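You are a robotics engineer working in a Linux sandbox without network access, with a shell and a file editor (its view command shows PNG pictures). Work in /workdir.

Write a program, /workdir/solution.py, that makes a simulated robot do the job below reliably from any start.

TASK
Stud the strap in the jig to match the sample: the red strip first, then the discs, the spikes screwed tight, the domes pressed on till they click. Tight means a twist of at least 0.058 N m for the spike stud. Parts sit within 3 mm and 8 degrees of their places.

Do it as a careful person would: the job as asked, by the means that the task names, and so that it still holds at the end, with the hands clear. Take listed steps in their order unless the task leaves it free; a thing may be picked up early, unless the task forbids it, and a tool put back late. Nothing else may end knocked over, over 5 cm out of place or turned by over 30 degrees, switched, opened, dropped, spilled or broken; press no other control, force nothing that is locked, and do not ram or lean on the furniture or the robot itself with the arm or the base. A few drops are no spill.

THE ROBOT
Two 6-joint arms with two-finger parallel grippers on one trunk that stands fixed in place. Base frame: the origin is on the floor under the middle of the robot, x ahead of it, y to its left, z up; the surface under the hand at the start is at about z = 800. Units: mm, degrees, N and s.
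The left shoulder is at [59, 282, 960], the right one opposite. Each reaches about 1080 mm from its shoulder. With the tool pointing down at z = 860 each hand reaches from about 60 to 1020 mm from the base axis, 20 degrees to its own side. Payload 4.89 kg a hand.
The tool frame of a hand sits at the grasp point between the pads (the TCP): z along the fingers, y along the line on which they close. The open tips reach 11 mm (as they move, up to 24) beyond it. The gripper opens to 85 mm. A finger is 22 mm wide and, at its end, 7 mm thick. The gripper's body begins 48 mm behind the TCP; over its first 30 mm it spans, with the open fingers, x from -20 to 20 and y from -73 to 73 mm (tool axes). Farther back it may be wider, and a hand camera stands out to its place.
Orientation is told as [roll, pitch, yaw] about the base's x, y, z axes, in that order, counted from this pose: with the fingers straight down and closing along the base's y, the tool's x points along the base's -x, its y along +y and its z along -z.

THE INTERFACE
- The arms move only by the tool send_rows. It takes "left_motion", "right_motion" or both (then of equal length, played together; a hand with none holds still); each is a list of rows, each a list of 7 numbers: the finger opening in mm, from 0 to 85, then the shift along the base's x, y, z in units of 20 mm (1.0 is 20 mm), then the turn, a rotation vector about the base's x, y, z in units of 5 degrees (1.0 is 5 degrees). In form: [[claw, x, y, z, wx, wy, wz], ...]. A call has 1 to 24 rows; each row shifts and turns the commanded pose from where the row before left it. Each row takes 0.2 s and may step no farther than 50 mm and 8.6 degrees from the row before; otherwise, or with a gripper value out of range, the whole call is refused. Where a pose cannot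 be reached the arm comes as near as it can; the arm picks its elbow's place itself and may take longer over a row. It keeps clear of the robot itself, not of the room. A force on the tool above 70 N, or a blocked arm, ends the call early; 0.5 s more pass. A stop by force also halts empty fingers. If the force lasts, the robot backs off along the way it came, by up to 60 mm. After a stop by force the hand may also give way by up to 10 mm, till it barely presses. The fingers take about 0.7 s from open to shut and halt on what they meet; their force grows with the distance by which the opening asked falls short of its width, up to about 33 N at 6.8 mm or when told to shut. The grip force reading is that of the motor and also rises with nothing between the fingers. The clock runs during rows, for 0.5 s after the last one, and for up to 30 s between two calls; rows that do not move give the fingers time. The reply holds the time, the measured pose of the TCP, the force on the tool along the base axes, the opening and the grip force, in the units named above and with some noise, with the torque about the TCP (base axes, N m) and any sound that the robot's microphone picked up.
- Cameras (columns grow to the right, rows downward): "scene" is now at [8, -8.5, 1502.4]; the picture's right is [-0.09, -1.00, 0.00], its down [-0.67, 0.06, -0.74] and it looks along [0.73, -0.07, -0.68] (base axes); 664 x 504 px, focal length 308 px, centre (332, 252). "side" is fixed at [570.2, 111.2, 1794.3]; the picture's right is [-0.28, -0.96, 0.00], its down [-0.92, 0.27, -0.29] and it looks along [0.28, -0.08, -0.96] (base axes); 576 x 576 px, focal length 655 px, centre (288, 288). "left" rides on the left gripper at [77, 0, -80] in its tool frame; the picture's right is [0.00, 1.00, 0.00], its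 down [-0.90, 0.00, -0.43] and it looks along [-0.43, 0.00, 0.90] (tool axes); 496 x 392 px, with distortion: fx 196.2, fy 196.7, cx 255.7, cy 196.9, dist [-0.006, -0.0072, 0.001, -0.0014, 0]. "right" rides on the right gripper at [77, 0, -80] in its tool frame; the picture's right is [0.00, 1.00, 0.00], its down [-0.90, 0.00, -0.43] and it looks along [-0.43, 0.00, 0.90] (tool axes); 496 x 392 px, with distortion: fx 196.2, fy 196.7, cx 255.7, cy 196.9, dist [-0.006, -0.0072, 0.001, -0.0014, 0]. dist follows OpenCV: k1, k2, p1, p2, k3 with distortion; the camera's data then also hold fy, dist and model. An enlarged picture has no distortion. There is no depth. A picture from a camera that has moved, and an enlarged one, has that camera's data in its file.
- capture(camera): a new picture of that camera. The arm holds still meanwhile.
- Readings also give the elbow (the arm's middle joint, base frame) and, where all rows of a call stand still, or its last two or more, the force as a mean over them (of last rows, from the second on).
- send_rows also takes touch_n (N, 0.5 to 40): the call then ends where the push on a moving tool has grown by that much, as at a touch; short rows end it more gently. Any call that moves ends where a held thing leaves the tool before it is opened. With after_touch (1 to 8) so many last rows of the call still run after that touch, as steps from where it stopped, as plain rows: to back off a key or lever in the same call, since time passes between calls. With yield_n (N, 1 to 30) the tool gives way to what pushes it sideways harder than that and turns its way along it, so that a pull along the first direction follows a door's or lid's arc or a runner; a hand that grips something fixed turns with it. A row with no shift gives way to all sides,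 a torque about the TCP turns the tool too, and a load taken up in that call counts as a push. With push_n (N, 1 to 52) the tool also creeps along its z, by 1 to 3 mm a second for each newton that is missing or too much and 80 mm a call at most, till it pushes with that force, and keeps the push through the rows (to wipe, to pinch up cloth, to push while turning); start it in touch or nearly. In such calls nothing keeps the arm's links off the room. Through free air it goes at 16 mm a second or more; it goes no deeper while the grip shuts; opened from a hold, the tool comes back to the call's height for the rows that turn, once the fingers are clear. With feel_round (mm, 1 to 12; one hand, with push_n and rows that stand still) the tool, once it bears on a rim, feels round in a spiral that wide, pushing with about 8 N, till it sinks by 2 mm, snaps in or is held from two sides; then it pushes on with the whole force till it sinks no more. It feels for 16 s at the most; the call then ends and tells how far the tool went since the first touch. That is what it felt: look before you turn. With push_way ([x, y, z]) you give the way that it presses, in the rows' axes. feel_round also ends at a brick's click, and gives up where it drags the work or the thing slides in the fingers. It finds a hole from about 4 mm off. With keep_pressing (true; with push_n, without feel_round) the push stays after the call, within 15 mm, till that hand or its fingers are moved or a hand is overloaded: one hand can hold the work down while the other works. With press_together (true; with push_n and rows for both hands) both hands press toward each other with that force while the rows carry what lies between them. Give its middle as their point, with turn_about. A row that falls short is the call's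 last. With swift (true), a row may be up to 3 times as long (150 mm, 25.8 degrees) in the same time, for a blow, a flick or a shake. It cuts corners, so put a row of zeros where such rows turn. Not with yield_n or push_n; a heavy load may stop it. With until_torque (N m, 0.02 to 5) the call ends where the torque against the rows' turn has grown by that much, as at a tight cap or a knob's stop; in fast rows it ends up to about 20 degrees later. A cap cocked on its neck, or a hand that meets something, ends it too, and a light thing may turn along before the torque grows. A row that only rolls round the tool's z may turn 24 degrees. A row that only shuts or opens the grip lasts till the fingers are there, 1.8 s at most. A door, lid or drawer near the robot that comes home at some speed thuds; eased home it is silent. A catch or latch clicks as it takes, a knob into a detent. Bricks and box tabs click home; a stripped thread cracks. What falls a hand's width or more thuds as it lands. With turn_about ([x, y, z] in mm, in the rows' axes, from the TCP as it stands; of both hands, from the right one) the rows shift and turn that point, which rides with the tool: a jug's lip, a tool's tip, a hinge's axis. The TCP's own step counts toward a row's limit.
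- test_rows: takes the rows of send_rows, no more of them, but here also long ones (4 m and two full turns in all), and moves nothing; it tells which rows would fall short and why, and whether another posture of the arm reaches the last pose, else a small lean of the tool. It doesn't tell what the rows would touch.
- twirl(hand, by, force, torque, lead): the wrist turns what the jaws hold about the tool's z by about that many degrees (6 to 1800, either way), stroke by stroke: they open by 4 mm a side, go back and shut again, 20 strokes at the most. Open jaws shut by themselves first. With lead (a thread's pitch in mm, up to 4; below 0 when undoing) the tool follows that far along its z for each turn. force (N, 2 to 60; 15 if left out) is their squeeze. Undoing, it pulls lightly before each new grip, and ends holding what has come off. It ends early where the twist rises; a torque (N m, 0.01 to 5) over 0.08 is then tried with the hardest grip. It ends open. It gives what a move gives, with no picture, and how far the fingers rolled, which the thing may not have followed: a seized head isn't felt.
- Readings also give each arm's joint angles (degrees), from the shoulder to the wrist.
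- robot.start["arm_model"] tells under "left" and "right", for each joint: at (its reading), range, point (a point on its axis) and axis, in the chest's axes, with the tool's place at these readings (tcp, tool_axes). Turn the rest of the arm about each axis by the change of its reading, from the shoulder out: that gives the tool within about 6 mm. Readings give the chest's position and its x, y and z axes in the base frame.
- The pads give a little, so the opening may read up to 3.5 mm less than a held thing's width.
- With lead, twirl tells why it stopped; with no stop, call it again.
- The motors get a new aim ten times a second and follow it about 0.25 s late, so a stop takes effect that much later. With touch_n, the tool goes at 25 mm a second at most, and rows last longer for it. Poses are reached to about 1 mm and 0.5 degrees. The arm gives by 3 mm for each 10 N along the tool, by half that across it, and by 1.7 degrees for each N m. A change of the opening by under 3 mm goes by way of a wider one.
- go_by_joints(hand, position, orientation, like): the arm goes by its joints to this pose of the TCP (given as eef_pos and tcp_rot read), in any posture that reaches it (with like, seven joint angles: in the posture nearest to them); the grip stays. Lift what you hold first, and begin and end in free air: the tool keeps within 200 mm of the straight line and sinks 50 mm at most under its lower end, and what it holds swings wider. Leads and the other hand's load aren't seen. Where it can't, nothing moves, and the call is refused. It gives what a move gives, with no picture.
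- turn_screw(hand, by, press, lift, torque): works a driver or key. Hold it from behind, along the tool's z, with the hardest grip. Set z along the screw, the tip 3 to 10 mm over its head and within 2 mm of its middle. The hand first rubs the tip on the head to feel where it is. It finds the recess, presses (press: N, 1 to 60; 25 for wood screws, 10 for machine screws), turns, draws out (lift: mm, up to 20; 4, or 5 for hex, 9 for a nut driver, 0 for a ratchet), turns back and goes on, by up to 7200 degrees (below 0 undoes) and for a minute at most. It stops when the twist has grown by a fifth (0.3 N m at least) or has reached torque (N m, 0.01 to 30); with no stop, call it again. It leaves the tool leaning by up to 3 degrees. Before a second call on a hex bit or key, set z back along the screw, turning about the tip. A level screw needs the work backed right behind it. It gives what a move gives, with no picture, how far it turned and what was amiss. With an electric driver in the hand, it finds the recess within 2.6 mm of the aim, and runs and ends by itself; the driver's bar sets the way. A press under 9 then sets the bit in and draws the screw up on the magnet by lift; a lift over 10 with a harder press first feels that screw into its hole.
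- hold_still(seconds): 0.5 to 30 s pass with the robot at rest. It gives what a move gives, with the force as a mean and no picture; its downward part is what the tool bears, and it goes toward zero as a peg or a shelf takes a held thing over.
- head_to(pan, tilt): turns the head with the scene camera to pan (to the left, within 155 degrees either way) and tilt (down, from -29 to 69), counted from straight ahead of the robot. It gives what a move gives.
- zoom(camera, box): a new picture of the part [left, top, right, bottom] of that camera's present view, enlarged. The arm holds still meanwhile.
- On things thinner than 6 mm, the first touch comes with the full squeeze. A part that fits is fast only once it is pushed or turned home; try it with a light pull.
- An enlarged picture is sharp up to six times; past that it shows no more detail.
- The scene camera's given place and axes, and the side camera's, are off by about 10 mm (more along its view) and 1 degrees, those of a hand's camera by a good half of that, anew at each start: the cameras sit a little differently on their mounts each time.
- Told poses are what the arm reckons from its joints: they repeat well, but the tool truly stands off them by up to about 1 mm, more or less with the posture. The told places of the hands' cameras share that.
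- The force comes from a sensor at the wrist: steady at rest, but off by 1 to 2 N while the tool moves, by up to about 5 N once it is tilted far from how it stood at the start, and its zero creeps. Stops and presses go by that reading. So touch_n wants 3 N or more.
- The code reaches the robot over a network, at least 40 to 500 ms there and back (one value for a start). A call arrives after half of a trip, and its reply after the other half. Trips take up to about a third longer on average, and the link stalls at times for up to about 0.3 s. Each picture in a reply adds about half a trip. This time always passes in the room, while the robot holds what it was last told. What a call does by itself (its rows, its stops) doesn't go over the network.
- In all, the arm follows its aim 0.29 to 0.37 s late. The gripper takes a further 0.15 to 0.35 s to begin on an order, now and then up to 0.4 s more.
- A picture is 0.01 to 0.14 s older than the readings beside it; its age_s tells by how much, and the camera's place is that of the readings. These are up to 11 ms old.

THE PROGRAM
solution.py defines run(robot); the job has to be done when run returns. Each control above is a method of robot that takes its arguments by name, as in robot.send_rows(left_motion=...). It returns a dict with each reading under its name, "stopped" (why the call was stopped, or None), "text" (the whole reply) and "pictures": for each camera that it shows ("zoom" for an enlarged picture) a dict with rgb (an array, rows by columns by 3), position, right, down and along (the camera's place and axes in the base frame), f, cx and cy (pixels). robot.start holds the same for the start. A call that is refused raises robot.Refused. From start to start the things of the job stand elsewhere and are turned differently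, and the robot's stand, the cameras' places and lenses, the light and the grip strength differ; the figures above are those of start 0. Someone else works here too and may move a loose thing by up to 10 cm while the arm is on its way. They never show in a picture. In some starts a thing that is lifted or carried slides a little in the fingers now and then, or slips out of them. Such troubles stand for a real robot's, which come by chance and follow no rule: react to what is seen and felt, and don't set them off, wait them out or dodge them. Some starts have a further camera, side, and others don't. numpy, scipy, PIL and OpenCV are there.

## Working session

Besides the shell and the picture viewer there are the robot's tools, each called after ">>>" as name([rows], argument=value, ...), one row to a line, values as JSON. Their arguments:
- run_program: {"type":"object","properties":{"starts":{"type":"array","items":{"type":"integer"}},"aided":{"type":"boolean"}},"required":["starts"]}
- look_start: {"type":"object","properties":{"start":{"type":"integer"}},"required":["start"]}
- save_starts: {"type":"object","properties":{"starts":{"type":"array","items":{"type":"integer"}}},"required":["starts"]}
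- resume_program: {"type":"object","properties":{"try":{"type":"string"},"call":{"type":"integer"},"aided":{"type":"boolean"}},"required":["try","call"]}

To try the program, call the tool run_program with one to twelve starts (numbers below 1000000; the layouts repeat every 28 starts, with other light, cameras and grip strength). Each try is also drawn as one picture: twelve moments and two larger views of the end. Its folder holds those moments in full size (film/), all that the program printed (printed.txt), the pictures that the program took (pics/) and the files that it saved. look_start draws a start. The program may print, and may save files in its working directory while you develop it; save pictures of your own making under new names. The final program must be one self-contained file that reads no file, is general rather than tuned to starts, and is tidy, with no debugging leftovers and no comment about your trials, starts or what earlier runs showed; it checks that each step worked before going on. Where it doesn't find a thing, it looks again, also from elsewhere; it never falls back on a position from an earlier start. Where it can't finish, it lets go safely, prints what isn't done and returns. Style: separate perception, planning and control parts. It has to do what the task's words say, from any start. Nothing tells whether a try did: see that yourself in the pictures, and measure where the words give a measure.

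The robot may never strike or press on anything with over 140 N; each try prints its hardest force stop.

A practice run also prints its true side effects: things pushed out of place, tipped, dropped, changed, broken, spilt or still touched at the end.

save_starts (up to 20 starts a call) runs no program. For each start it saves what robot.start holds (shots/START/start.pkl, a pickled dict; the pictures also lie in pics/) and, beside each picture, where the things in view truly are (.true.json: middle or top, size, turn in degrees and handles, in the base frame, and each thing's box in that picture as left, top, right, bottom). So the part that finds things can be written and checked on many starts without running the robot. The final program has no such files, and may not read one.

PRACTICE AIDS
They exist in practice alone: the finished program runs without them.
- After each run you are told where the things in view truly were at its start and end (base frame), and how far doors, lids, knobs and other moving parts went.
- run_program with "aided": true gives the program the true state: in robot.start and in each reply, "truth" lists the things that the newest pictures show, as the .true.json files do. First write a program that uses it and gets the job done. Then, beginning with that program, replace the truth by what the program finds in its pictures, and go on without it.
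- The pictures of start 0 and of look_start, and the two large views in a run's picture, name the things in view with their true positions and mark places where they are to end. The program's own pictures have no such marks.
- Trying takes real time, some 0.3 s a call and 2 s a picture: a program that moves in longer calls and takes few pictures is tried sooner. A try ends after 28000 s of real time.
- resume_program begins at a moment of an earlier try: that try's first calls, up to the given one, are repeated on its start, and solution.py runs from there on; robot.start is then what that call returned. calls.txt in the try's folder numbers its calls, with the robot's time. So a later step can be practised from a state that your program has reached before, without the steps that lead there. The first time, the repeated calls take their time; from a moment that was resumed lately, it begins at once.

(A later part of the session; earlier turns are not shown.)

```bash
cd /workdir && cat src/d_plan.py
```

```text
# ---------------------------------------------------------------- planning

ROLL_LIMIT = 168.0      # of the last joint, a little inside its range
REACH_MARGIN = 3.0
STEEPEST_LEAN = 60.0
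RIGHTS_ITSELF_FROM = {SPIKE: 14.0, DOME: 14.0, DISC: 30.0}     # let go at this tilt, a part ends upright
LEAST_HOLD = 0.8        # how deep a part has to sit between the pads
PUSH_LENGTH = 30.0
APPROACH_ROOM = 10.0    # the fingers open this much wider than a part to take it
RELEASE_ROOM = 7.0      # and this much to let it go
EVERY_HEADING = np.arange(0.0, 360.0, 15.0)


class Arm:
    """Closed-form inverse kinematics of one arm, elbow and wrist up."""

    def __init__(self, start, side):
        model = start["arm_model"][side]
        points, axes = np.array(model["point"]), np.array(model["axis"])
        in_plane = points - np.outer(points @ axes[1], axes[1])
        self.side = side
        self.base = np.array(start["chest position"]) + points[0]
        self.sense = float(np.sign(axes[0][2]))
        self.upper_arm = np.linalg.norm(in_plane[3] - in_plane[1])
        self.forearm = np.linalg.norm(in_plane[4] - in_plane[3])
        self.side_step = (points[5] - points[0]) @ axes[1]
        self.wrist_link = np.linalg.norm(np.cross(points[6] - points[5], axes[6]))
        self.hand_length = abs((np.array(model["tcp"]) - points[5]) @ axes[6])

    def _wrist(self, tool):
        """The end of the forearm from the shoulder (out, up), and the direction of the link after it."""
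        centre = tool.origin - self.hand_length * tool.z - self.base
        swing = np.arctan2(centre[1], centre[0]) - np.arcsin(self.side_step / max(np.hypot(*centre[:2]), 200.0))
        out = np.array([np.cos(swing), np.sin(swing), 0.0])
        x, y, z = tool.z
        link = unit([-z * out[0], -z * out[1], x * out[0] + y * out[1]])
        end = centre - self.wrist_link * link
        return np.array([end @ out, end[2]]), link

    def slack(self, tool):
        """How much farther the arm could stretch."""
        return float(self.upper_arm + self.forearm - np.linalg.norm(self._wrist(tool)[0]))

    def roll(self, tool):
        """The last joint's angle, counted in the sense that tightens a screw."""
        link = self._wrist(tool)[1] @ tool.axes
        return float(np.degrees(np.arctan2(link[1], -link[0])))

    def with_roll(self, tool, roll):
        return Pose(tool.origin, tool.axes @ turn(UP, roll - self.roll(tool)))

    def wrist_height(self, tool):
        return float(self.base[2] + self._wrist(tool)[0][1])

    def reaches(self, tool):
        return self.slack(tool) >= REACH_MARGIN and abs(self.roll(tool)) <= ROLL_LIMIT

    def stretched(self, tool, most=45.0, pivot=24.0):
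        """The pose leant outward, about a point of its axis, as little as brings it within reach, or None."""
        axis, pivot = np.cross(flat(tool.origin - self.base), UP), tool.to_world(UP * pivot)
        for lean in np.arange(0.0, most + 0.1, 0.5):
            leant = tool.turned(turn(axis, lean), pivot)
            if self.slack(leant) >= REACH_MARGIN:
                return leant
        return None

    def outward(self, point):
        return bearing(point - self.base)


def box_surface(ranges, step):
    lines = [np.linspace(low, high, int(np.ceil((high - low) / step)) + 1) for low, high in ranges]
    points = box(*lines)
    return points[((points == points.min(0)) | (points == points.max(0))).any(1)]


@lru_cache(maxsize=None)
def hand_surface(opening):
    """Points all over the hand, in the tool frame."""
    fingers = [box_surface(ranges, 4.0 if ranges[0][1] < 15 else 8.0) for ranges in finger_boxes(opening)]
    return np.vstack(fingers + [box_surface(ranges, 10.0 if ranges[2][0] > -250 else 25.0) for ranges in BODY_BOXES])


class Terrain:
    """A map of how high things stand on and around the board."""
    HALF = np.array([640, 440])

    def __init__(self, board, parts=(), margin=0):
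        self.board = board
        self.heights = np.full(2 * self.HALF[::-1], -BOARD_THICKNESS, np.float32)
        hulls = FIXTURES + TOOL_CORNER + [board.to_local(part.hull) for part in parts]
        for hull in sorted(hulls, key=lambda points: points[:, 2].max()):
            corners = cv2.convexHull(np.rint(hull[:, :2] + self.HALF).astype(np.int32))
            cv2.fillConvexPoly(self.heights, corners, float(hull[:, 2].max()))
        if margin:
            self.heights = cv2.dilate(self.heights, cv2.getStructuringElement(cv2.MORPH_ELLIPSE, (2 * margin + 1,) * 2))

    def _cells(self, points):
        cells = np.rint(self.board.to_local(points)[..., :2] + self.HALF).astype(int).clip(0, 2 * self.HALF - 1)
        return cells[..., 1], cells[..., 0]

    def height(self, points):
        return self.board.origin[2] + self.heights[self._cells(points)]

    @cached_property
    def _open_radii(self):
        return cv2.distanceTransform((np.abs(self.heights) < 0.5).astype(np.uint8), cv2.DIST_L2, 5)

    def open_radius(self, points):
        """How far the board's face is bare around points."""
        return self._open_radii[self._cells(points)]

    def clearance(self, tool, opening, load=None):
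        """How far the hand could sink. Beside the board its bulk keeps high, as anything may stand there."""
        local = hand_surface(round(opening))
        if load is not None:
            local = np.vstack([local, load])
        points = tool.to_world(local)
        heights = self.height(points)
        beside = heights < self.board.origin[2] - BOARD_THICKNESS + 0.1
        behind = np.maximum(-local[:, 2] - 10.0, 0.0)
        return float((points[:, 2] - heights - np.where(beside, 0.35 * behind, np.minimum(0.1 * behind, 4.0))).min())


def waypoints(arm, start, goal):
    """Poses from start to goal, one for each row, along which the last joint turns evenly."""
    first, last = arm.roll(start), float(np.clip(arm.roll(goal), -ROLL_LIMIT, ROLL_LIMIT))
    swing = unit(np.cross(start.z, goal.z) + 1e-9 * X_AXIS) * angle_between(start.z, goal.z)
    count = max(int(np.ceil(np.linalg.norm(goal.origin - start.origin) / 42.0)), 1)
    while True:
        poses = [start]
        for share in np.arange(1, count + 1) / count:
            pose = Pose(start.origin + share * (goal.origin - start.origin), turn_by(share * swing) @ start.axes)
            poses.append(arm.with_roll(arm.stretched(pose) or pose, first + share * (last - first)))
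        steps = list(zip(poses, poses[1:]))
        excess = max(max(np.linalg.norm(turn_between(a.axes, b.axes)) / 8.3, np.linalg.norm(b.origin - a.origin) / 48.0)
                     for a, b in steps)
        if excess <= 1.0 or count > 200:
            return poses[1:]
        count = max(int(count * excess), count + 1)


def route(arm, terrain, start, goal, opening, load=None, margin=6.0):
    """The corners of a way to the goal that passes over everything in between."""
    between = [start] + waypoints(arm, start, goal)
    halves = [Pose((a.origin + b.origin) / 2, a.axes) for a, b in zip(between, between[1:])]
    lacking = [(margin - terrain.clearance(pose, opening, load), pose.origin[2]) for pose in between + halves]
    if max(lacking)[0] <= 0:
        return [goal]
    level = max(lack + z for lack, z in lacking)
    corners = [pose.shifted(UP * (level - pose.origin[2])) for pose in (start, goal) if level > pose.origin[2] + 1.0]
    return corners + [goal]


@dataclass(frozen=True, eq=False)
class Grip:
    """Where a part sits between the pads: its pose in the tool frame."""
    shape: Shape
    pose: Pose
    colour: str

    @classmethod
    def closing_on(cls, part, tool):
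        """What becomes of a part when the pads centre and square it."""
        local = tool.inverse() @ part.pose
        if abs(local.z[1]) > 0.7:
            axes, level = turn(UP, -90 * np.sign(local.z[1])) @ turn(Y_AXIS, 90) @ turn(X_AXIS, 180), part.shape.height / 2
        else:
            axes, level = turn(Y_AXIS, np.degrees(np.arctan2(local.z[0], local.z[2]))), part.shape.wall / 2
        return cls(part.shape, Pose(local.to_world(UP * level) * [1, 0, 1] - axes[:, 2] * level, axes), part.colour)

    @property
    def width(self):
        return self.shape.height if abs(self.pose.z[1]) > 0.7 else self.shape.width

    @property
    def easy_tilt(self):
        """The tilt at which it is best put down: a stud upright if it is held so, else the hand upright."""
        tilt = float(np.degrees(np.arctan2(self.pose.z[0], -self.pose.z[2])))
        if self.shape not in STUDS:
            return tilt
        return 0.0 if self.pose.tilt > 135 else float(np.copysign(88.0, tilt))

    @cached_property
    def surface(self):
        points = box_surface(((-120, 120), (-15, 15), (0, 3)), 4.0) if self.shape is STRIP else self.shape.hull
        return self.pose.to_world(points)

    @property
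    def hold(self):
        """How deep the line of contact lies inside the pads, on average and up to 3 mm."""
        line = self.pose.to_world(np.outer(np.linspace(0, self.shape.wall, 9), UP))
        inside = np.minimum(PAD_HALF_WIDTH - np.abs(line[:, 0]), fingertip(self.width) - line[:, 2])
        return float(inside.clip(0, 3).mean())

    def tool_for(self, foot, heading, tilt=0.0):
        """The tool pose that puts the part's foot there, tilted away from the heading."""
        return Pose(foot, upright(heading, -tilt)) @ self.pose.inverse()

    def fall(self, tilt=0.0):
        """How far the part is above the fingertips when it is tilted so."""
        tool = self.tool_for(np.zeros(3), 0.0, tilt)
        return self.shape.lowest(tool @ self.pose) - lowest_corner(tool, self.width)

    def tool_on(self, spot, heading, tilt=0.0):
        """The tool pose at which the part, or the fingertips under it, meet the ground at a spot."""
        foot = self.shape.resting(spot, upright(heading, -tilt)).origin
        return self.tool_for(foot + UP * max(self.fall(tilt), 0.0), heading, tilt)


def lowest_corner(tool, opening):
    return float(tool.origin[2] + tool.z[2] * fingertip(opening) - PAD_HALF_WIDTH * abs(tool.axes[2, 0]))


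@dataclass(eq=False)
class Pick:
    """A way to take hold of a part."""
    arm: Arm
    tool: Pose
    grip: Grip
    cost: float


@dataclass(eq=False)
class Move:
    """A pick and a putting down: on the seat or, for a new grip, on a spot of the board."""
    pick: Pick
    heading: float
    cost: float
    seat: Seat = None
    spot: np.ndarray = None
    tilt: float = 0.0

    @property
    def arm(self):
        return self.pick.arm


@dataclass(eq=False)
class Push:
    """A stroke of the shut fingers that shifts a part which cannot be gripped where it is."""
    arm: Arm
    tool: Pose
    way: np.ndarray
    cost: float
    seat = None


def cheapest(options):
    return min(filter(None, options), key=lambda option: option.cost, default=None)


class Planner:
    """Finds the next move for a part among the things that stand around it."""

    def __init__(self, arms, board, part, standing, whim=0.0):
        """A whim adds up to that much to each pose's cost by chance, so that other ways get their turn."""
        self.arms, self.board, self.part, self.whim = arms, board, part, whim
        others = [other for other in standing if other is not part]
        self.terrain = Terrain(board, others, margin=1)
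        self.roomy = Terrain(board, others, margin=5)
        self.with_part = Terrain(board, others + [part], margin=1)

    def direct_move(self, arms, seats):
        """The cheapest move of these arms straight to one of the seats, or None."""
        return cheapest([] if self.part.lying or self.part.propped else self._to_seats(arms, self.part, seats))

    def preparing_move(self, arms, seats):
        """Their cheapest move to a spot from where the part is easier to seat, or None."""
        return self._regripping(arms, seats) or self._pushing(arms)

    def _regripping(self, arms, seats):
        if self.part.lying:
            return cheapest(self._standing_up(arms) or self._laying_out(arms))
        if self.part.shape is STRIP:
            return cheapest(self.laying_aside(pick) for arm in arms for pick in self._upright_picks(arm, self.part))
        picks = [pick for arm in arms for pick in itertools.islice(self._upright_picks(arm, self.part), 4)]
        return self._relaying(sorted(picks, key=lambda pick: pick.cost), seats)

    def laying_aside(self, pick):
        """A move that puts the strip on its rests, or another part where it is easily taken up again, or None."""
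        if pick.grip.shape is STRIP:
            along = self.board.axes[:, 0] * np.copysign(1.0, -pick.tool.axes[:, 0] @ self.board.axes[:, 0])
            return self.setting_down(pick, self.board.to_world(STRIP_REST), [bearing(along)])
        spots = sorted(self.free_spots, key=lambda spot: not within_easy_reach(pick.arm, spot))
        return next(filter(None, (self.setting_down(pick, spot, tilt=pick.grip.easy_tilt) for spot in spots)), None)

    @cached_property
    def free_spots(self):
        """Open places on the board, the near and roomy ones first."""
        places = self.board.to_world(box(np.arange(-285, 286, 15), np.arange(-90, 91, 15), [0.0]))
        return sorted(places[self.terrain.open_radius(places) > 16.0], key=self._detour)

    def _detour(self, spot):
        return gap(spot, self.part.middle) + 12 * max(28.0 - float(self.terrain.open_radius(spot)), 0.0)

    def setting_down(self, pick, spot, headings=EVERY_HEADING, tilt=0.0):
        """The cheapest move that puts a part on a spot, or None."""
        moves = []
        for heading in headings:
            cost = self._room(pick.arm, pick.grip.tool_on(spot, heading, tilt), pick.grip.width + RELEASE_ROOM)
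            if cost is not None:
                moves.append(Move(pick, heading, pick.cost + cost + self._detour(spot) / 100, None, spot, tilt))
        return cheapest(moves)

    def _room(self, arm, tool, opening):
        """A cost for a tool pose, or None if it is out of reach or too close to something."""
        if not arm.reaches(tool) or arm.wrist_height(tool) < self.board.origin[2] + 125:
            return None
        if self.terrain.clearance(tool, opening) < -0.6:
            return None
        crowded = self.roomy.clearance(tool, opening + 4) < -1.5
        strained = max(20.0 - arm.slack(tool), 0.0) / 20 + abs(arm.roll(tool)) / 100 + abs(tool.origin[1] - arm.base[1]) / 300
        return 3.0 * crowded + strained + self.whim * np.random.random()

    def _grasp(self, part, heading, lean, tilt, along):
        """The tool pose that holds a part best, if it is to be let go at that tilt."""
        shape, axes = part.shape, tool_axes(heading, lean)
        level = shape.lowest(part.pose) + (0.5 if part.lying or part.propped else 1.5 if shape in STUDS else -2.0 - min(abs(lean), 20.0) / 14)
        width = Grip.closing_on(part, Pose(part.middle, axes)).width
        waist = part.pose.to_world(UP * (shape.wall if width == shape.width else shape.height) / 2)
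        tool = Pose(waist - axes[:, 2] * fingertip(width), axes)
        tool = tool.shifted(UP * (level - lowest_corner(tool, width)))
        way = direction(heading)

        def merit(offset):
            grip = Grip.closing_on(part, tool.shifted(offset))
            fall = 0.0 if part.propped else max(grip.fall(tilt) - 2.0, 0.0)
            return grip.hold + 3.0 * (grip.hold > LEAST_HOLD) - 0.2 * fall - 0.03 * abs(offset @ way)

        best = (-np.inf, None)
        for hoped, shift in sorted(((merit(way * shift), shift) for shift in np.arange(-10, 10.1, 1.25)), reverse=True):
            if hoped <= best[0]:
                break
            there = tool.shifted(way * (shift + along))
            lift = max(0.4 - self.terrain.clearance(there, width + APPROACH_ROOM), -self.terrain.clearance(there, width + 2), 0.0)
            best = max(best, (merit(way * shift + UP * lift), tuple(way * shift + UP * lift)))
        tool = tool.shifted(best[1])
        return tool.shifted(way * along), Grip.closing_on(part, tool).hold

    def _pick(self, arm, part, headings, lean, tilt=0.0, along=0.0):
        """The cheapest pick with one of these headings, or None."""
        picks = []
        for heading in headings:
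            rough = Pose(part.middle + direction(heading) * along + UP * 15, tool_axes(heading, lean))
            if arm.slack(rough) < -25 or abs(arm.roll(rough)) > ROLL_LIMIT + 5:
                continue
            tool, hold = self._grasp(part, heading, lean, tilt, along)
            grip = Grip.closing_on(part, tool)
            cost = self._room(arm, tool, grip.width + APPROACH_ROOM)
            if cost is not None and hold > LEAST_HOLD:
                askew = abs(np.degrees(part.pose.z @ (tool.axes[:, 1] if part.propped else direction(heading))))
                aside = abs(grip.pose.origin[0]) * (2.0 if part.shape is SPIKE and not lean else 0.1)
                picks.append(Pick(arm, tool, grip, cost + 2 * (3.0 - hold) + abs(lean) / 5 + (not part.lying) * (askew / 2 + aside)))
        return cheapest(picks)

    def _upright_picks(self, arm, part):
        """Picks of an upright part, with ever more lean."""
        if part.shape is STRIP:
            headings = bearing(part.pose.axes[:, 0]) + np.array([0.0, 180.0])
            choices = [([heading], lean, along) for lean in (0, 10, -10, 20, -20, -30, -40)
                       for along in (0, -17, 17, -34, 34, -51, 51) for heading in headings]
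        else:
            ahead = arm.outward(part.middle)
            choices = [(EVERY_HEADING + bearing(self.board.axes[:, 0]), 0, 0)]
            choices += [(ahead + np.arange(-75, 76, 15), lean, 0) for lean in (5, 10, 15, 20, 25)]
            choices += [(ahead + np.array([-140, -120, 120, 140]), lean, 0) for lean in (-30, -40)]
        return filter(None, (self._pick(arm, part, headings, lean, along=along) for headings, lean, along in choices))

    def _to_seats(self, arms, part, seats):
        moves = []
        for arm in arms:
            for pick in itertools.islice(self._upright_picks(arm, part), 1 if part.shape is SPIKE else None):
                if moves and pick.tool.tilt < 180 - 5 * cheapest(moves).cost:
                    break
                moves += filter(None, [self._seating(pick, seat) for seat in seats])
        return moves

    def _seating(self, pick, seat):
        """The cheapest move that puts a part on its seat, or None."""
        arm, grip, foot = pick.arm, pick.grip, seat.pose.origin
        if grip.shape is SPIKE:
            tool = screwing_pose(arm, foot)
            centred = abs(grip.pose.origin[0]) < 1.0 and grip.pose.tilt > 170 and pick.tool.tilt > 179
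            cost = pick.cost + abs(foot[1] - arm.base[1]) / 300
            return Move(pick, arm.outward(foot), cost + 2 * (180 - tool.tilt), seat) if tool and centred else None
        moves = []
        for heading in bearing(seat.pose.axes[:, 0]) + (np.array([0.0, 180.0]) if grip.shape is STRIP else EVERY_HEADING):
            tool = grip.tool_for(foot + UP * (max(grip.fall(), 0.0) + 1.0), heading)
            cost = self._room(arm, tool, grip.width + RELEASE_ROOM)
            swung = grip.shape is STRIP and tool.axes[:, 0] @ pick.tool.axes[:, 0] < 0
            if cost is not None and arm.stretched(tool.shifted(UP * 14), most=1.0):
                moves.append(Move(pick, heading, pick.cost + cost + 20 * swung, seat))
        return cheapest(moves)

    def _relaying(self, picks, seats):
        """A move to a spot from where a hand can take the part straight to a seat, or None."""
        shape = self.part.shape
        takers = [arm for arm in self.arms
                  if shape is not SPIKE or any(screwing_pose(arm, seat.pose.origin) for seat in seats)]
        spots = [spot for spot in self.free_spots if any(within_easy_reach(arm, spot) for arm in takers)]
        spots.sort(key=lambda spot: self._detour(spot) + gap(spot, seats[0].pose.origin) / 2)
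        for pick in picks:
            moves = filter(None, (self.setting_down(pick, spot, tilt=pick.grip.easy_tilt) for spot in spots))
            for move in itertools.islice(moves, 12):
                if self._to_seats(self.arms, Part(shape, Pose(move.spot)), seats):
                    return move
        return None

    def _tipping_pick(self, arm, part, tilt):
        """A pick from over the top of a lying part that lets it be brought to this tilt, or None."""
        lean = max(part.pose.tilt - tilt - STEEPEST_LEAN, 0.0)
        headings = [bearing(-part.pose.z)] if part.pose.tilt < 165 else EVERY_HEADING
        return self._pick(arm, part, headings, lean, tilt) if lean <= 36 else None

    def _standing_up(self, arms):
        tilt, moves = RIGHTS_ITSELF_FROM[self.part.shape], []
        for pick in filter(None, (self._tipping_pick(arm, self.part, tilt) for arm in arms)):
            spots = (spot for spot in self.free_spots if within_easy_reach(pick.arm, spot))
            options = filter(None, (self.setting_down(pick, spot, tilt=tilt) for spot in spots))
            moves += itertools.islice(options, 12)
        return moves

    def _laying_out(self, arms):
        """Moves that put a part on its side where, and pointing so that, it can be stood up."""
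        shape, moves = self.part.shape, []
        for arm in arms:
            for pick, tilt in itertools.islice(self._lying_picks(arm, self.part), 1):
                for spot in self.free_spots:
                    laid = {heading: Part(shape, shape.resting(spot, upright(heading, -tilt))) for heading in EVERY_HEADING[::2]}
                    headings = [heading for heading in laid if self._tipping_pick(arm, laid[heading], RIGHTS_ITSELF_FROM[shape])]
                    move = self.setting_down(pick, spot, headings, tilt)
                    if move:
                        moves.append(move)
                        break
        return moves

    def _lying_picks(self, arm, part):
        """Picks of a part that is not upright, each with the tilt at which to lay it down."""
        tip = bearing(part.pose.z)
        if part.pose.tilt > 120:
            groups = [[(self._tipping_pick(arm, part, 90.0), 90.0)]]
        else:
            groups = ([(self._pick(arm, part, [tip + around], sign * lean, tilt), tilt)
                       for around, tilt in ((180, 88.0), (0, -88.0), (90, 88.0), (-90, 88.0))
                       for sign in ((1, -1) if lean else (1,))] for lean in (0, 10, 20, 30))
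        for group in groups:
            yield from sorted((option for option in group if option[0]),
                              key=lambda option: option[0].cost + 5 * (option[0].grip.width != part.shape.width))

    def _pushing(self, arms):
        """A push, if possible to where the part can be gripped, or None."""
        part, hull, pushes = self.part, self.part.hull, []
        for way in map(direction, EVERY_HEADING + bearing(self.board.axes[:, 0])):
            trail = hull + np.arange(4.0, PUSH_LENGTH, 2.0)[:, None, None] * way
            if (self.terrain.height(trail) - trail[..., 2]).max() < 1.0:
                pushes.append(cheapest(self._push(arm, way, around) for arm in arms for around in (0, 90, 180, 270)))

        def helps(push):
            there = Part(part.shape, part.pose.shifted(push.way * PUSH_LENGTH * 0.7))
            picks = self._lying_picks if there.lying else self._upright_picks
            return any(any(picks(arm, there)) for arm in self.arms)

        pushes = sorted(filter(None, pushes), key=lambda push: push.cost)
        return next(filter(helps, pushes), cheapest(pushes))

    def _push(self, arm, way, around):
        """The push one way with the hand turned that much from it, or None."""
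        hull, axes = self.part.hull, tool_axes(bearing(way) + around)
        tips = box((-PAD_HALF_WIDTH, PAD_HALF_WIDTH), (-FINGER_THICKNESS, FINGER_THICKNESS), [fingertip(0.0)])
        behind = ((self.part.middle - hull) @ way).max() + (tips @ axes.T @ way).max() + 7.0
        tool = Pose(self.part.middle - way * behind + UP * fingertip(0.0), axes)
        farthest = way * PUSH_LENGTH * (way @ (tool.origin - arm.base) > 0)
        tool = arm.stretched(tool.shifted(farthest))
        if tool is None:
            return None
        stroke = [tool.shifted(way * distance - farthest) for distance in np.linspace(0, PUSH_LENGTH, 5)]
        tool = stroke[0].shifted(UP * (1.0 - min(self.terrain.clearance(pose, 0.0) for pose in stroke)))
        corners = tool.to_world(tips)
        bite = hull[:, 2].max() - corners[np.argsort(corners @ way)[2:], 2].max()
        cost = self._room(arm, tool, 0.0)
        if cost is None or bite < 2.0 or self.with_part.clearance(tool, 0.0) < 0.0:
            return None
        return Push(arm, tool, way, 100.0 + cost + 10.0 / bite + (180.0 - tool.tilt) / 10)


def within_easy_reach(arm, spot):
    return arm.slack(Pose(spot + UP * 26, TOOL_DOWN)) > 12


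def viewing_pose(arm, point, height):
    """The tool over a point, leant toward it as far as the reach demands, or None."""
    return arm.stretched(Pose(point + UP * height, tool_axes(arm.outward(point))), pivot=height)


def screwing_pose(arm, foot):
    """The tool over a spike on its post, as near to upright as the reach allows, or None."""
    return arm.stretched(Pose(foot + UP * 31, tool_axes(arm.outward(foot))), most=2.5)
```

```bash
cd /workdir && ls runs | tail -5 && ls runs/$(ls runs | tail -1) | head -20; cat hooks.py | head -80
```

```text
025_start77
025_start79
025_start83
025_start86
025_start87
calls.txt
film
film.png
log.txt
pics
printed.txt
rec.pkl
solution.py


# ================================================================ development only
import time as _time, traceback as _tb, pickle as _pk, random as _rnd
np.set_printoptions(precision=2, suppress=True, linewidth=200)
_T0 = _time.time()
_CAP = 5200
_INJECT = 0.42
class _Cap(BaseException): pass
class _Spy:
    def __init__(s, r):
        s._r = r; s.start = r.start; s.Refused = r.Refused; s.truth = {}; s.last_truth = []; s.t = 0; s.npic = 0; s.calls = 0; s.inject = 0; s.ninj = 0
    def __getattr__(s, n):
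        f = getattr(s._r, n)
        def g(**k):
            if _time.time() - _T0 > _CAP: raise _Cap()
            h = _JOB and _JOB.hand
            if n == 'send_rows' and h and h.grip and h.claw == 0 and len(k) == 1 and _tb.extract_stack()[-5].name == 'move' and s.ninj < 5 and _rnd.random() < s.inject:
                key, rows = next(iter(k.items())); c = _rnd.randint(1, len(rows))
                if c <= 19:
                    s.ninj += 1; w = h.grip.width + 4
                    f(**{key: rows[:c] + [[0.0] * 7] + [[w] + [0.0] * 6] * 4}); r = f(**{key: [[0.0] * 7]}); s.calls += 2
                    r = dict(r); r['stopped'] = 'the held thing left the tool (INJECTED)'; _log('      ! INJECTED', h.grip.shape.name, _JOB.board.to_local(r[h.side + '_eef_pos']).round())
                    return r
            r = f(**k); s.calls += 1
            if 't' in r: s.t = r['t']
            if r.get('pictures'):
                s.npic += 1
                T = r.get('truth') or []; s.last_truth = T if isinstance(T, list) else T['things']
            st = r.get('stopped') or ''
            if 'changed by as much' in st: st = ''
            if st or r.get('heard'):
                _log('      !', st[:90], r.get('heard') or '')
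            return r
        return g
_SPY = None; _JOB = None; _REC = []
_print = print
def _log(*a):
    with open('log.txt', 'a') as f: _print('[%4.0f|%4.0f|c%d]' % (_SPY.t, _time.time() - _T0, _SPY.calls), *a, file=f)
def print(*a):
    _log('>>>', *a)
    if not str(a[0]).startswith('a spike is tight'): _print('%.0f' % _SPY.t, *a, flush=True)
def _truth(name, near, r=30):
    L = [t for t in _SPY.last_truth if name in t['name'] and 'board' not in t['name'] and gap(t['centre'], near) < r]
    return min(L, key=lambda t: gap(t['centre'], near), default=None)
_NAME = {'spike': 'spike stud', 'dome': 'dome stud', 'disc': 'concho', 'strip': 'red leather'}
def _cmp(p):
    if p is None: return 'None'
    t = _truth(_NAME[p.shape.name], p.middle)
    s = '%s%s %.2f at %s tilt %.0f' % (p.shape.name, ' ' + p.colour if p.colour else '', p.score, _JOB.board.to_local(p.middle).round(1), p.pose.tilt)
    return s + (' err %s true tilt %s' % ((p.middle - t['centre']).round(1), t.get('tilt')) if t else '')
def _hs(h): return 'g%.1f/%.0f F%s' % (h.opening, h._read('grip_force'), h._read('force'))
def _wrap(cls, name, before=None, after=None):
    f = getattr(cls, name)
    def g(self, *a, **k):
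        if before: before(self, *a, **k)
        r = f(self, *a, **k)
        if after: after(self, r, *a, **k)
        return r
    setattr(cls, name, g)
def _rec(kind, pics, **k):
    _REC.append(dict(kind=kind, board=(_JOB.board.origin, _JOB.board.axes), truth=_SPY.last_truth, pics=[(p.index, p.camera.origin, p.camera.axes, p.focal, p.centre) for p in pics], **k))
    _pk.dump(_REC, open('rec.pkl', 'wb'))
_wrap(Hand, 'look', after=lambda s, r, *a: setattr(r, 'index', _SPY.npic))
_wrap(Scout, 'views', after=lambda s, r, targets, width, *a, **k: _rec('views', r, targets=np.array(targets), width=width, caller=_tb.extract_stack()[-3].name))
_wrap(Scout, 'calibrate', after=lambda s, r, a: _log('cal', s.hand.side, s.hand.mount_error.origin, turn_between(np.eye(3), s.hand.mount_error.axes), 'board', s.board.origin, 'herr %.2f' % s.hand.height_error))
_wrap(Scout, 'touch', after=lambda s, r, spot, a: _log('  touch', spot, 'felt %.2f' % r))
_wrap(Scout, 'read_sample', after=lambda s, r, a: _log('sample', [p.colour or '%s %.2f' % (p.shape.name, p.score) for p in s.sample]))
def _cl(s, r, p, *a): _log('  close', s.hand.side, 'guess %s %.2f t%.0f %s ->' % (p.shape.name, p.score, p.pose.tilt, s.board.to_local(p.middle)[:2].round()), _cmp(r))
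_wrap(Scout, 'see_strip', after=_cl); _wrap(Scout, 'see_small_part', after=_cl)
_wrap(Scout, 'search', before=lambda s, sh, around, most, *a: _log('search', [x.name for x in sh], s.board.to_local(around).round(), most))
def _mv(s, part, pick): _log('take', s.hand.side, part.shape.name, 'lean %.0f head %.0f x %.1f hold %.1f' % (np.degrees(np.arcsin(-pick.tool.axes[2, 0])), bearing(-pick.tool.axes[:, 0]), pick.grip.pose.origin[0], pick.grip.hold))
_wrap(Job, 'take', before=_mv, after=lambda s, r, *a: _log('  taken', _hs(s.hand), s.hand.grip.pose.origin))
_wrap(Job, 'put_down', before=lambda s, m: _log('put down', s.board.to_local(m.spot)[:2], 'head %.0f tilt %.0f fall %.1f' % (m.heading, m.tilt, s.hand.grip.fall(m.tilt))))
_wrap(Job, 'make_fast', before=lambda s, seat, tool: _log('  down at', s.board.to_local(seat.pose.origin)[0].round(), 'off', s.hand.pose.origin - tool.origin, 'fall %.1f lean %.1f' % (s.hand.grip.fall(), 180 - tool.tilt), _hs(s.hand)), after=lambda s, r, *a: r or _log('  NOT FAST'))
_wrap(Hand, 'tug', after=lambda s, r: _log('  tug', r, _hs(s)))
_wrap(Hand, 'tighten', after=lambda s, r, st: _log('  tighten', r, 'strength', st, _hs(s)))
_wrap(Job, 'push', before=lambda s, part, p: _log('push', s.hand.side, part.shape.name, 'way', (p.way @ s.board.axes)[:2], 'lean %.0f' % (180 - p.tool.tilt), 'tip z %.1f' % (lowest_corner(p.tool, 0) - s.board.origin[2])))
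_fn = find_near
def find_near(shape, pose, pictures, *a, **k):
```

```bash
cd /workdir && cat src/b_shapes.py
```

```text
# ---------------------------------------------------------------- the things
# The board's frame lies on its face under the middle post: x along the strap, z up.

TABLE_HEIGHT = 800.0    # roughly; it is measured
PITCH = 34.0
POST_OFFSETS = [PITCH * k for k in range(-3, 4)]
BOARD_HALF = np.array([305.0, 118.0])
BOARD_THICKNESS = 8.7
STRAP_TOP = 4.0
REST_HEIGHT = 8.0       # of the rests that hold the strip and the discs ready
STRIP_REST = np.array([0.0, 80.0, REST_HEIGHT])
DISC_RESTS = [np.array([x, y, REST_HEIGHT]) for x in (200.0, 260.0) for y in (40.0, -35.0)]
DISC_AREA = np.mean(DISC_RESTS, axis=0)
SAMPLE = np.array([0.0, -90.0, 1.2])
STUD_AREA = np.array([-250.0, -30.0, 0.0])
THREAD_ENTRY = 1.0      # a spike sinks this far over its post before the thread takes
THREAD_PITCH = 0.7
TIGHT_TWIST = 0.058     # N m


def ring(radius, height, count=40):
    angles = np.arange(count) * 2 * np.pi / count
    return np.column_stack([radius * np.cos(angles), radius * np.sin(angles), np.full(count, height)])


def box(xs, ys, zs):
    return np.array(list(itertools.product(xs, ys, zs)), float)


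def block(x, y, length, width, height):
    return box((x - length / 2, x + length / 2), (y - width / 2, y + width / 2), (-BOARD_THICKNESS, height))


def lathed(profile):
    return np.vstack([ring(radius, height) for radius, height in profile])


@dataclass(frozen=True, eq=False)
class Shape:
    """A body that stands on its origin."""
    name: str
    hull: np.ndarray
    rims: tuple = ()    # round edges on flat faces: centre, radius, +1 on top or -1 underneath
    wall: float = 0.0   # height of the straight sides, by which it is gripped
    pieces: tuple = ()  # convex pieces whose outlines show in a picture, if not the whole hull

    @cached_property
    def height(self):
        return float(self.hull[:, 2].max())

    @cached_property
    def width(self):
        return float(np.ptp(self.hull[:, 1]))

    def middle(self, pose):
        return pose.origin + pose.z * self.height / 2

    def lowest(self, pose):
        return float(pose.to_world(self.hull)[:, 2].min())

    def resting(self, point, axes):
        """The pose with these axes whose middle is over a point of the ground."""
        pose = Pose(point - axes[:, 2] * self.height / 2, axes)
        return pose.shifted(UP * (point[2] - self.lowest(pose)))


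def posts(heights, offsets=(0.0,)):
    """Posts that stand in a row."""
    feet = [X_AXIS * offset for offset in offsets]
    pieces = tuple(foot + lathed([(2.0, 0.0), (2.0, h - 1.8), (1.05, h)]) for foot, h in zip(feet, heights))
    return Shape("post", np.vstack(pieces), tuple((foot + UP * h, 1.05, 1) for foot, h in zip(feet, heights)), 0.0, pieces)


BORE = ((np.zeros(3), 2.25, -1),)
DOME_CAP = [(7.1 * np.cos(a), 7.9 + 5.8 * np.sin(a)) for a in np.linspace(0, 1.5, 7)]
SPIKE = Shape("spike", lathed([(6.1, 0.0), (6.1, 10.0), (1.5, 24.4), (0.7, 26.0)]), BORE, 10.0)
DOME = Shape("dome", lathed([(7.1, 0.0)] + DOME_CAP), BORE, 8.0)
DISC = Shape("disc", lathed([(11.7, 0.0), (11.7, 2.7), (10.4, 4.0)]),
             ((UP * 4.0, 2.75, 1), (UP * 4.0, 10.4, 1), (np.zeros(3), 2.75, -1), (np.zeros(3), 11.4, -1)), 2.7)
STRIP = Shape("strip", box((-120, 120), (-15, 15), (0, 3)),
              tuple((np.array([x, 0.0, 3.0]), 2.75, 1) for x in POST_OFFSETS), 3.0,
              (box((-120, 120), (-15, 15), [3]),))
STUDS = (SPIKE, DOME)
POST_LENGTH = {SPIKE: 12.0, DOME: 9.0}    # above the strap, of the post that takes such a stud

# The ways in which a loose part can rest: its tilts, and how many headings to try for each.
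REST_POSES = {SPIKE: ((0, 1), (8, 8), (90, 28), (107, 28)),
              DOME: ((0, 1), (90, 16), (180, 1)),
              DISC: ((0, 1), (17, 8), (31, 12), (90, 24), (180, 1))}

# What is fixed on the board: jig, clamps, rests and the sample's card, strap and strip.
FIXTURES = ([block(0, 0, *(2 * BOARD_HALF), 0.0), block(0, 0, 312, 56, STRAP_TOP)]
            + [block(x, 0, 26, 24, 10.0) for x in (-144, 144)]
            + [block(x, 0, 15, 56, 6.0) for x in (-149, 149)]
            + [block(x, STRIP_REST[1], 7, 25, REST_HEIGHT) for x in (-85, 85)]
            + [ring(7.0, 0.0) + rest for rest in DISC_RESTS]
            + [block(0, -80, 300, 66, SAMPLE[2]), block(*SAMPLE[:2], 280, 42, 5.2), block(*SAMPLE[:2], 240, 30, 8.2)])
# Room that is left to the tools which stand beyond the board's far end.
TOOL_CORNER = [block(470, 0, 280, 400, 70.0), block(530, 0, 160, 400, 125.0)]

# How things look from above: patches (x, y, length, width, colour), the later over the earlier.
DARK, WOOD, RED, WHITE = (60, 56, 54), (180, 140, 98), (180, 70, 65), (230, 228, 220)
JIG_PLAN = [(0, 0, 350, 226, WOOD), (0, 0, 290, 42, DARK), (0, -80, 300, 66, WHITE),
            (*SAMPLE[:2], 280, 42, DARK), (*SAMPLE[:2], 240, 30, RED), (*STRIP_REST[:2], 240, 30, RED)]
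BOARD_PLAN = [(0, 0, 660, 286, DARK), (0, 0, *(2 * BOARD_HALF), WOOD)] + JIG_PLAN
HUES = {"red": 0.0, "brass": 48.0, "teal": 180.0}


@dataclass(eq=False)
class Part:
    """A thing where it was last seen, and how clearly it was seen there."""
    shape: Shape
    pose: Pose
    score: float = 1.0
    colour: str = ""

    @property
    def middle(self):
        return self.shape.middle(self.pose)

    @property
    def hull(self):
        return self.pose.to_world(self.shape.hull)

    @property
    def lying(self):
        """Whether it has to be set upright before it can be mounted."""
        return self.pose.tilt > (30.0 if self.shape in STUDS else 60.0)

    @property
    def propped(self):
        """Whether it is a flat part with one side up on something."""
        return self.shape not in STUDS and self.pose.tilt > 8.0 and not self.lying


@dataclass(eq=False)
class Seat(Part):
    """Where a part is to end, and how far the post stands out there before it does."""
    stub: float = 0.0
    filled: bool = False


# ---------------------------------------------------------------- the hand's shape

TOOL_DOWN = np.diag([-1.0, 1.0, -1.0])
PAD_HALF_WIDTH = 11.0
FINGER_THICKNESS = 7.5
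WIDE_OPEN = 85.0


def tool_axes(heading, lean=0.0):
    """The camera looks along the heading; a positive lean points the fingers that way too."""
    return upright(heading, -lean) @ TOOL_DOWN


def fingertip(opening):
    """How far the fingertips reach beyond the TCP."""
    return float(np.sqrt(57.0 ** 2 - (opening / 2 - 5.5) ** 2) - 32.7)


def finger_boxes(opening):
    """Ranges of x, y and z in the tool frame: pad, finger and linkage on either side."""
    half, tip = opening / 2, fingertip(opening)
    across = (-PAD_HALF_WIDTH, PAD_HALF_WIDTH)
    one_side = [(across, (half, half + FINGER_THICKNESS), (tip - 38, tip)),
                (across, (half + FINGER_THICKNESS, half + 15), (tip - 38, tip - 14)),
                ((-20, 20), (half + 3, half + 33), (-78, tip - 36))]
    return one_side + [(xs, (-ys[1], -ys[0]), zs) for xs, ys, zs in one_side]


BODY_BOXES = [((-20, 20), (-50, 50), (-78, -48)),        # palm
              ((-38, 38), (-38, 38), (-200, -78)),       # motor and flange
              ((-58, -36), (-20, 20), (-130, -82)),      # box on its back
              ((62, 100), (-16, 16), (-112, -74)),       # camera
              ((-50, 50), (-50, 50), (-300, -200))]      # wrist
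```

```bash
cd /workdir && grep -h "close" runs/025_*/log.txt | grep -E "> (spike|dome|disc)" | sed -E 's/.*-> (spike|dome|disc)( [a-z]+)? ([0-9.]+) .*/\1 \3/' | sort | awk '{a[$1]=a[$1]" "$2} END{for(k in a) print k, a[k]}'; grep -n -B12 -A14 "NOT FAST" runs/025_start77/log.txt | cut -c1-190 | head -70
```

```text
spike  0.20 0.20 0.28 0.28 0.29 0.29 0.29 0.29 0.30 0.31 0.31 0.31 0.31 0.31 0.32 0.32 0.32 0.32 0.33 0.33 0.33 0.33 0.34 0.34 0.34 0.34 0.34 0.34 0.34 0.34 0.35 0.35 0.35 0.35 0.35 0.35 0.35 0.35 0.35 0.35 0.35 0.36 0.36 0.36 0.36 0.36 0.36 0.36 0.36 0.36 0.36 0.36 0.36 0.36 0.36 0.37 0.37 0.37 0.37 0.37 0.37 0.37 0.37 0.37 0.37 0.37 0.37 0.37 0.37 0.37 0.37 0.38 0.38 0.38 0.38 0.38 0.38 0.38 0.38 0.38 0.38 0.38 0.38 0.38 0.38 0.39 0.39 0.39 0.39 0.39 0.39 0.39 0.39 0.39 0.39 0.39 0.40 0.40 0.40 0.40 0.40 0.40 0.40 0.40 0.41 0.41 0.41 0.41 0.41 0.41 0.41 0.42 0.42 0.42 0.42 0.42 0.42 0.42 0.43 0.43 0.43 0.43 0.44
dome  0.30 0.30 0.32 0.33 0.34 0.35 0.37 0.37 0.38 0.39 0.39 0.39 0.39 0.40 0.40 0.40 0.40 0.40 0.40 0.40 0.41 0.41 0.41 0.42 0.42 0.42 0.42 0.42 0.42 0.42 0.43 0.43 0.43 0.43 0.43 0.43 0.43 0.43 0.43 0.43 0.43 0.43 0.44 0.44 0.44 0.44 0.44 0.44 0.44 0.44 0.45 0.45 0.45 0.45 0.45 0.45 0.45 0.46 0.46 0.46 0.46 0.47 0.47 0.47 0.48 0.48 0.48 0.48 0.48 0.48 0.49 0.49 0.49 0.49 0.49 0.49 0.50 0.50 0.51
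disc  0.30 0.30 0.31 0.31 0.33 0.33 0.33 0.33 0.34 0.34 0.34 0.34 0.34 0.34 0.34 0.34 0.34 0.35 0.35 0.35 0.35 0.35 0.35 0.35 0.35 0.35 0.36 0.36 0.36 0.36 0.36 0.36 0.36 0.36 0.37 0.37 0.37 0.37 0.37 0.37 0.37 0.37 0.38 0.38 0.38 0.38 0.38 0.38 0.38 0.38 0.38 0.38 0.38 0.38 0.38 0.38 0.38 0.38 0.38 0.38 0.38 0.39 0.39 0.39 0.39 0.39 0.39 0.39 0.39 0.39 0.39 0.40 0.40 0.40 0.40 0.40 0.40 0.41 0.41 0.41 0.41 0.41 0.41 0.41 0.42 0.42 0.42 0.42 0.42 0.42 0.43 0.43 0.43 0.43 0.43 0.43
94-[1022|1785|c584]   down at 102.0 off [-0.15  0.25  4.38] fall -2.0 lean 0.0 g12.1/31 F[0.1 0.3 1. ]
95-[1033|1814|c590]   tug True g12.1/16 F[ 0.1  0.3 -0.6]
96-[1108|1960|c619]       ! stopped in row 11 (right hand): the torque grew by the amount asked; the commanded pose is 
97-[1119|1983|c624]       ! stopped in row 9 (right hand): the torque grew by the amount asked; the commanded pose is  
98-[1121|1989|c625]   tighten True strength 30.7 g12.3/19 F[0.5 0.2 0.7]
99-[1121|1989|c625] >>> a spike is tight: it stood up to 0.070 N m
100-[1130|1999|c632]   inspect spike 0.43 at [102.1   0.8  23.9] tilt 0 err [ 0.8 -0.3 -0.9] true tilt 0 off [ 0.77 -0.13 -0.14] tilt 0.2
101-[1146|2015|c639]    locate 0.33 [ 0.63  1.08 -0.3 ]
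102-[1155|2026|c645]   close left guess dome 0.44 t2 [-382.  101.] -> dome 0.42 at [-382.1  101.6   -1.4] tilt 3 err [ 0.1  1.1 -1.2] true tilt 0
103-[1155|2026|c645] take left dome lean -0 head 90 x 0.0 hold 2.0
104-[1168|2038|c650]   taken g14.1/31 F[0.9 1.4 0.6] [-0.26 -0.   25.43]
105-[1178|2056|c653]   down at -68.0 off [0.39 0.13 3.43] fall -1.1 lean 0.3 g14.1/31 F[1.3 1.3 2.2]
106:[1183|2081|c655]   NOT FAST
107-[1191|2101|c662]    locate 0.34 [ 0.22  0.37 -0.6 ]
108-[1201|2121|c666]   down at -68.0 off [-0.03 -0.54 -0.67] fall -1.1 lean 0.3 g14.1/31 F[0.6 1.2 2.1]
109:[1206|2144|c668]   NOT FAST
110-[1208|2150|c669] >>> setback: the dome would not go on its post
111-[1210|2154|c670] put down [-120.   60.] head 345 tilt 0 fall -1.1
112-[1230|2183|c683]    locate 0.32 [ 0.09  0.03 -0.24]
113-[1237|2190|c689]   close left guess dome 1.00 t0 [-120.   60.] -> dome 0.49 at [-121.    59.9    6.9] tilt 1 err [ 0.8  1.3 -0.8] true tilt 0
114-[1237|2191|c689] take left dome lean -0 head -15 x 0.0 hold 1.9
115-[1248|2199|c695]   taken g14.1/30 F[0.9 1.  0.9] [-0.04 -0.   25.25]
116-[1256|2212|c699]   down at -68.0 off [-0.64 -0.2   1.71] fall -0.9 lean 0.5 g14.1/30 F[1.5 0.6 1.8]
117-[1259|2220|c700]       !  snap
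118-[1268|2231|c707]   inspect dome 0.49 at [-67.9  -0.2  13.9] tilt 1 err [ 0.8  1.2 -0.8] true tilt 0 off [-0.24 -0.03  0.11] tilt 0.8
119-[1276|2240|c713]    locate 0.34 [-0.03 -0.07 -0.66]
120-[1283|2248|c719]   close left guess dome 0.49 t2 [-228.   24.] -> dome 0.48 at [-228.5   24.3    7.1] tilt 2 err [ 0.2  0.8 -0.7] true tilt 0
121-[1283|2249|c719] take left dome lean -0 head -75 x -0.0 hold 1.9
122-[1295|2259|c724]   taken g14.3/30 F[0.9 0.6 0.4] [ 0.49  0.   25.22]
123-[1304|2273|c728]       !  snap
```

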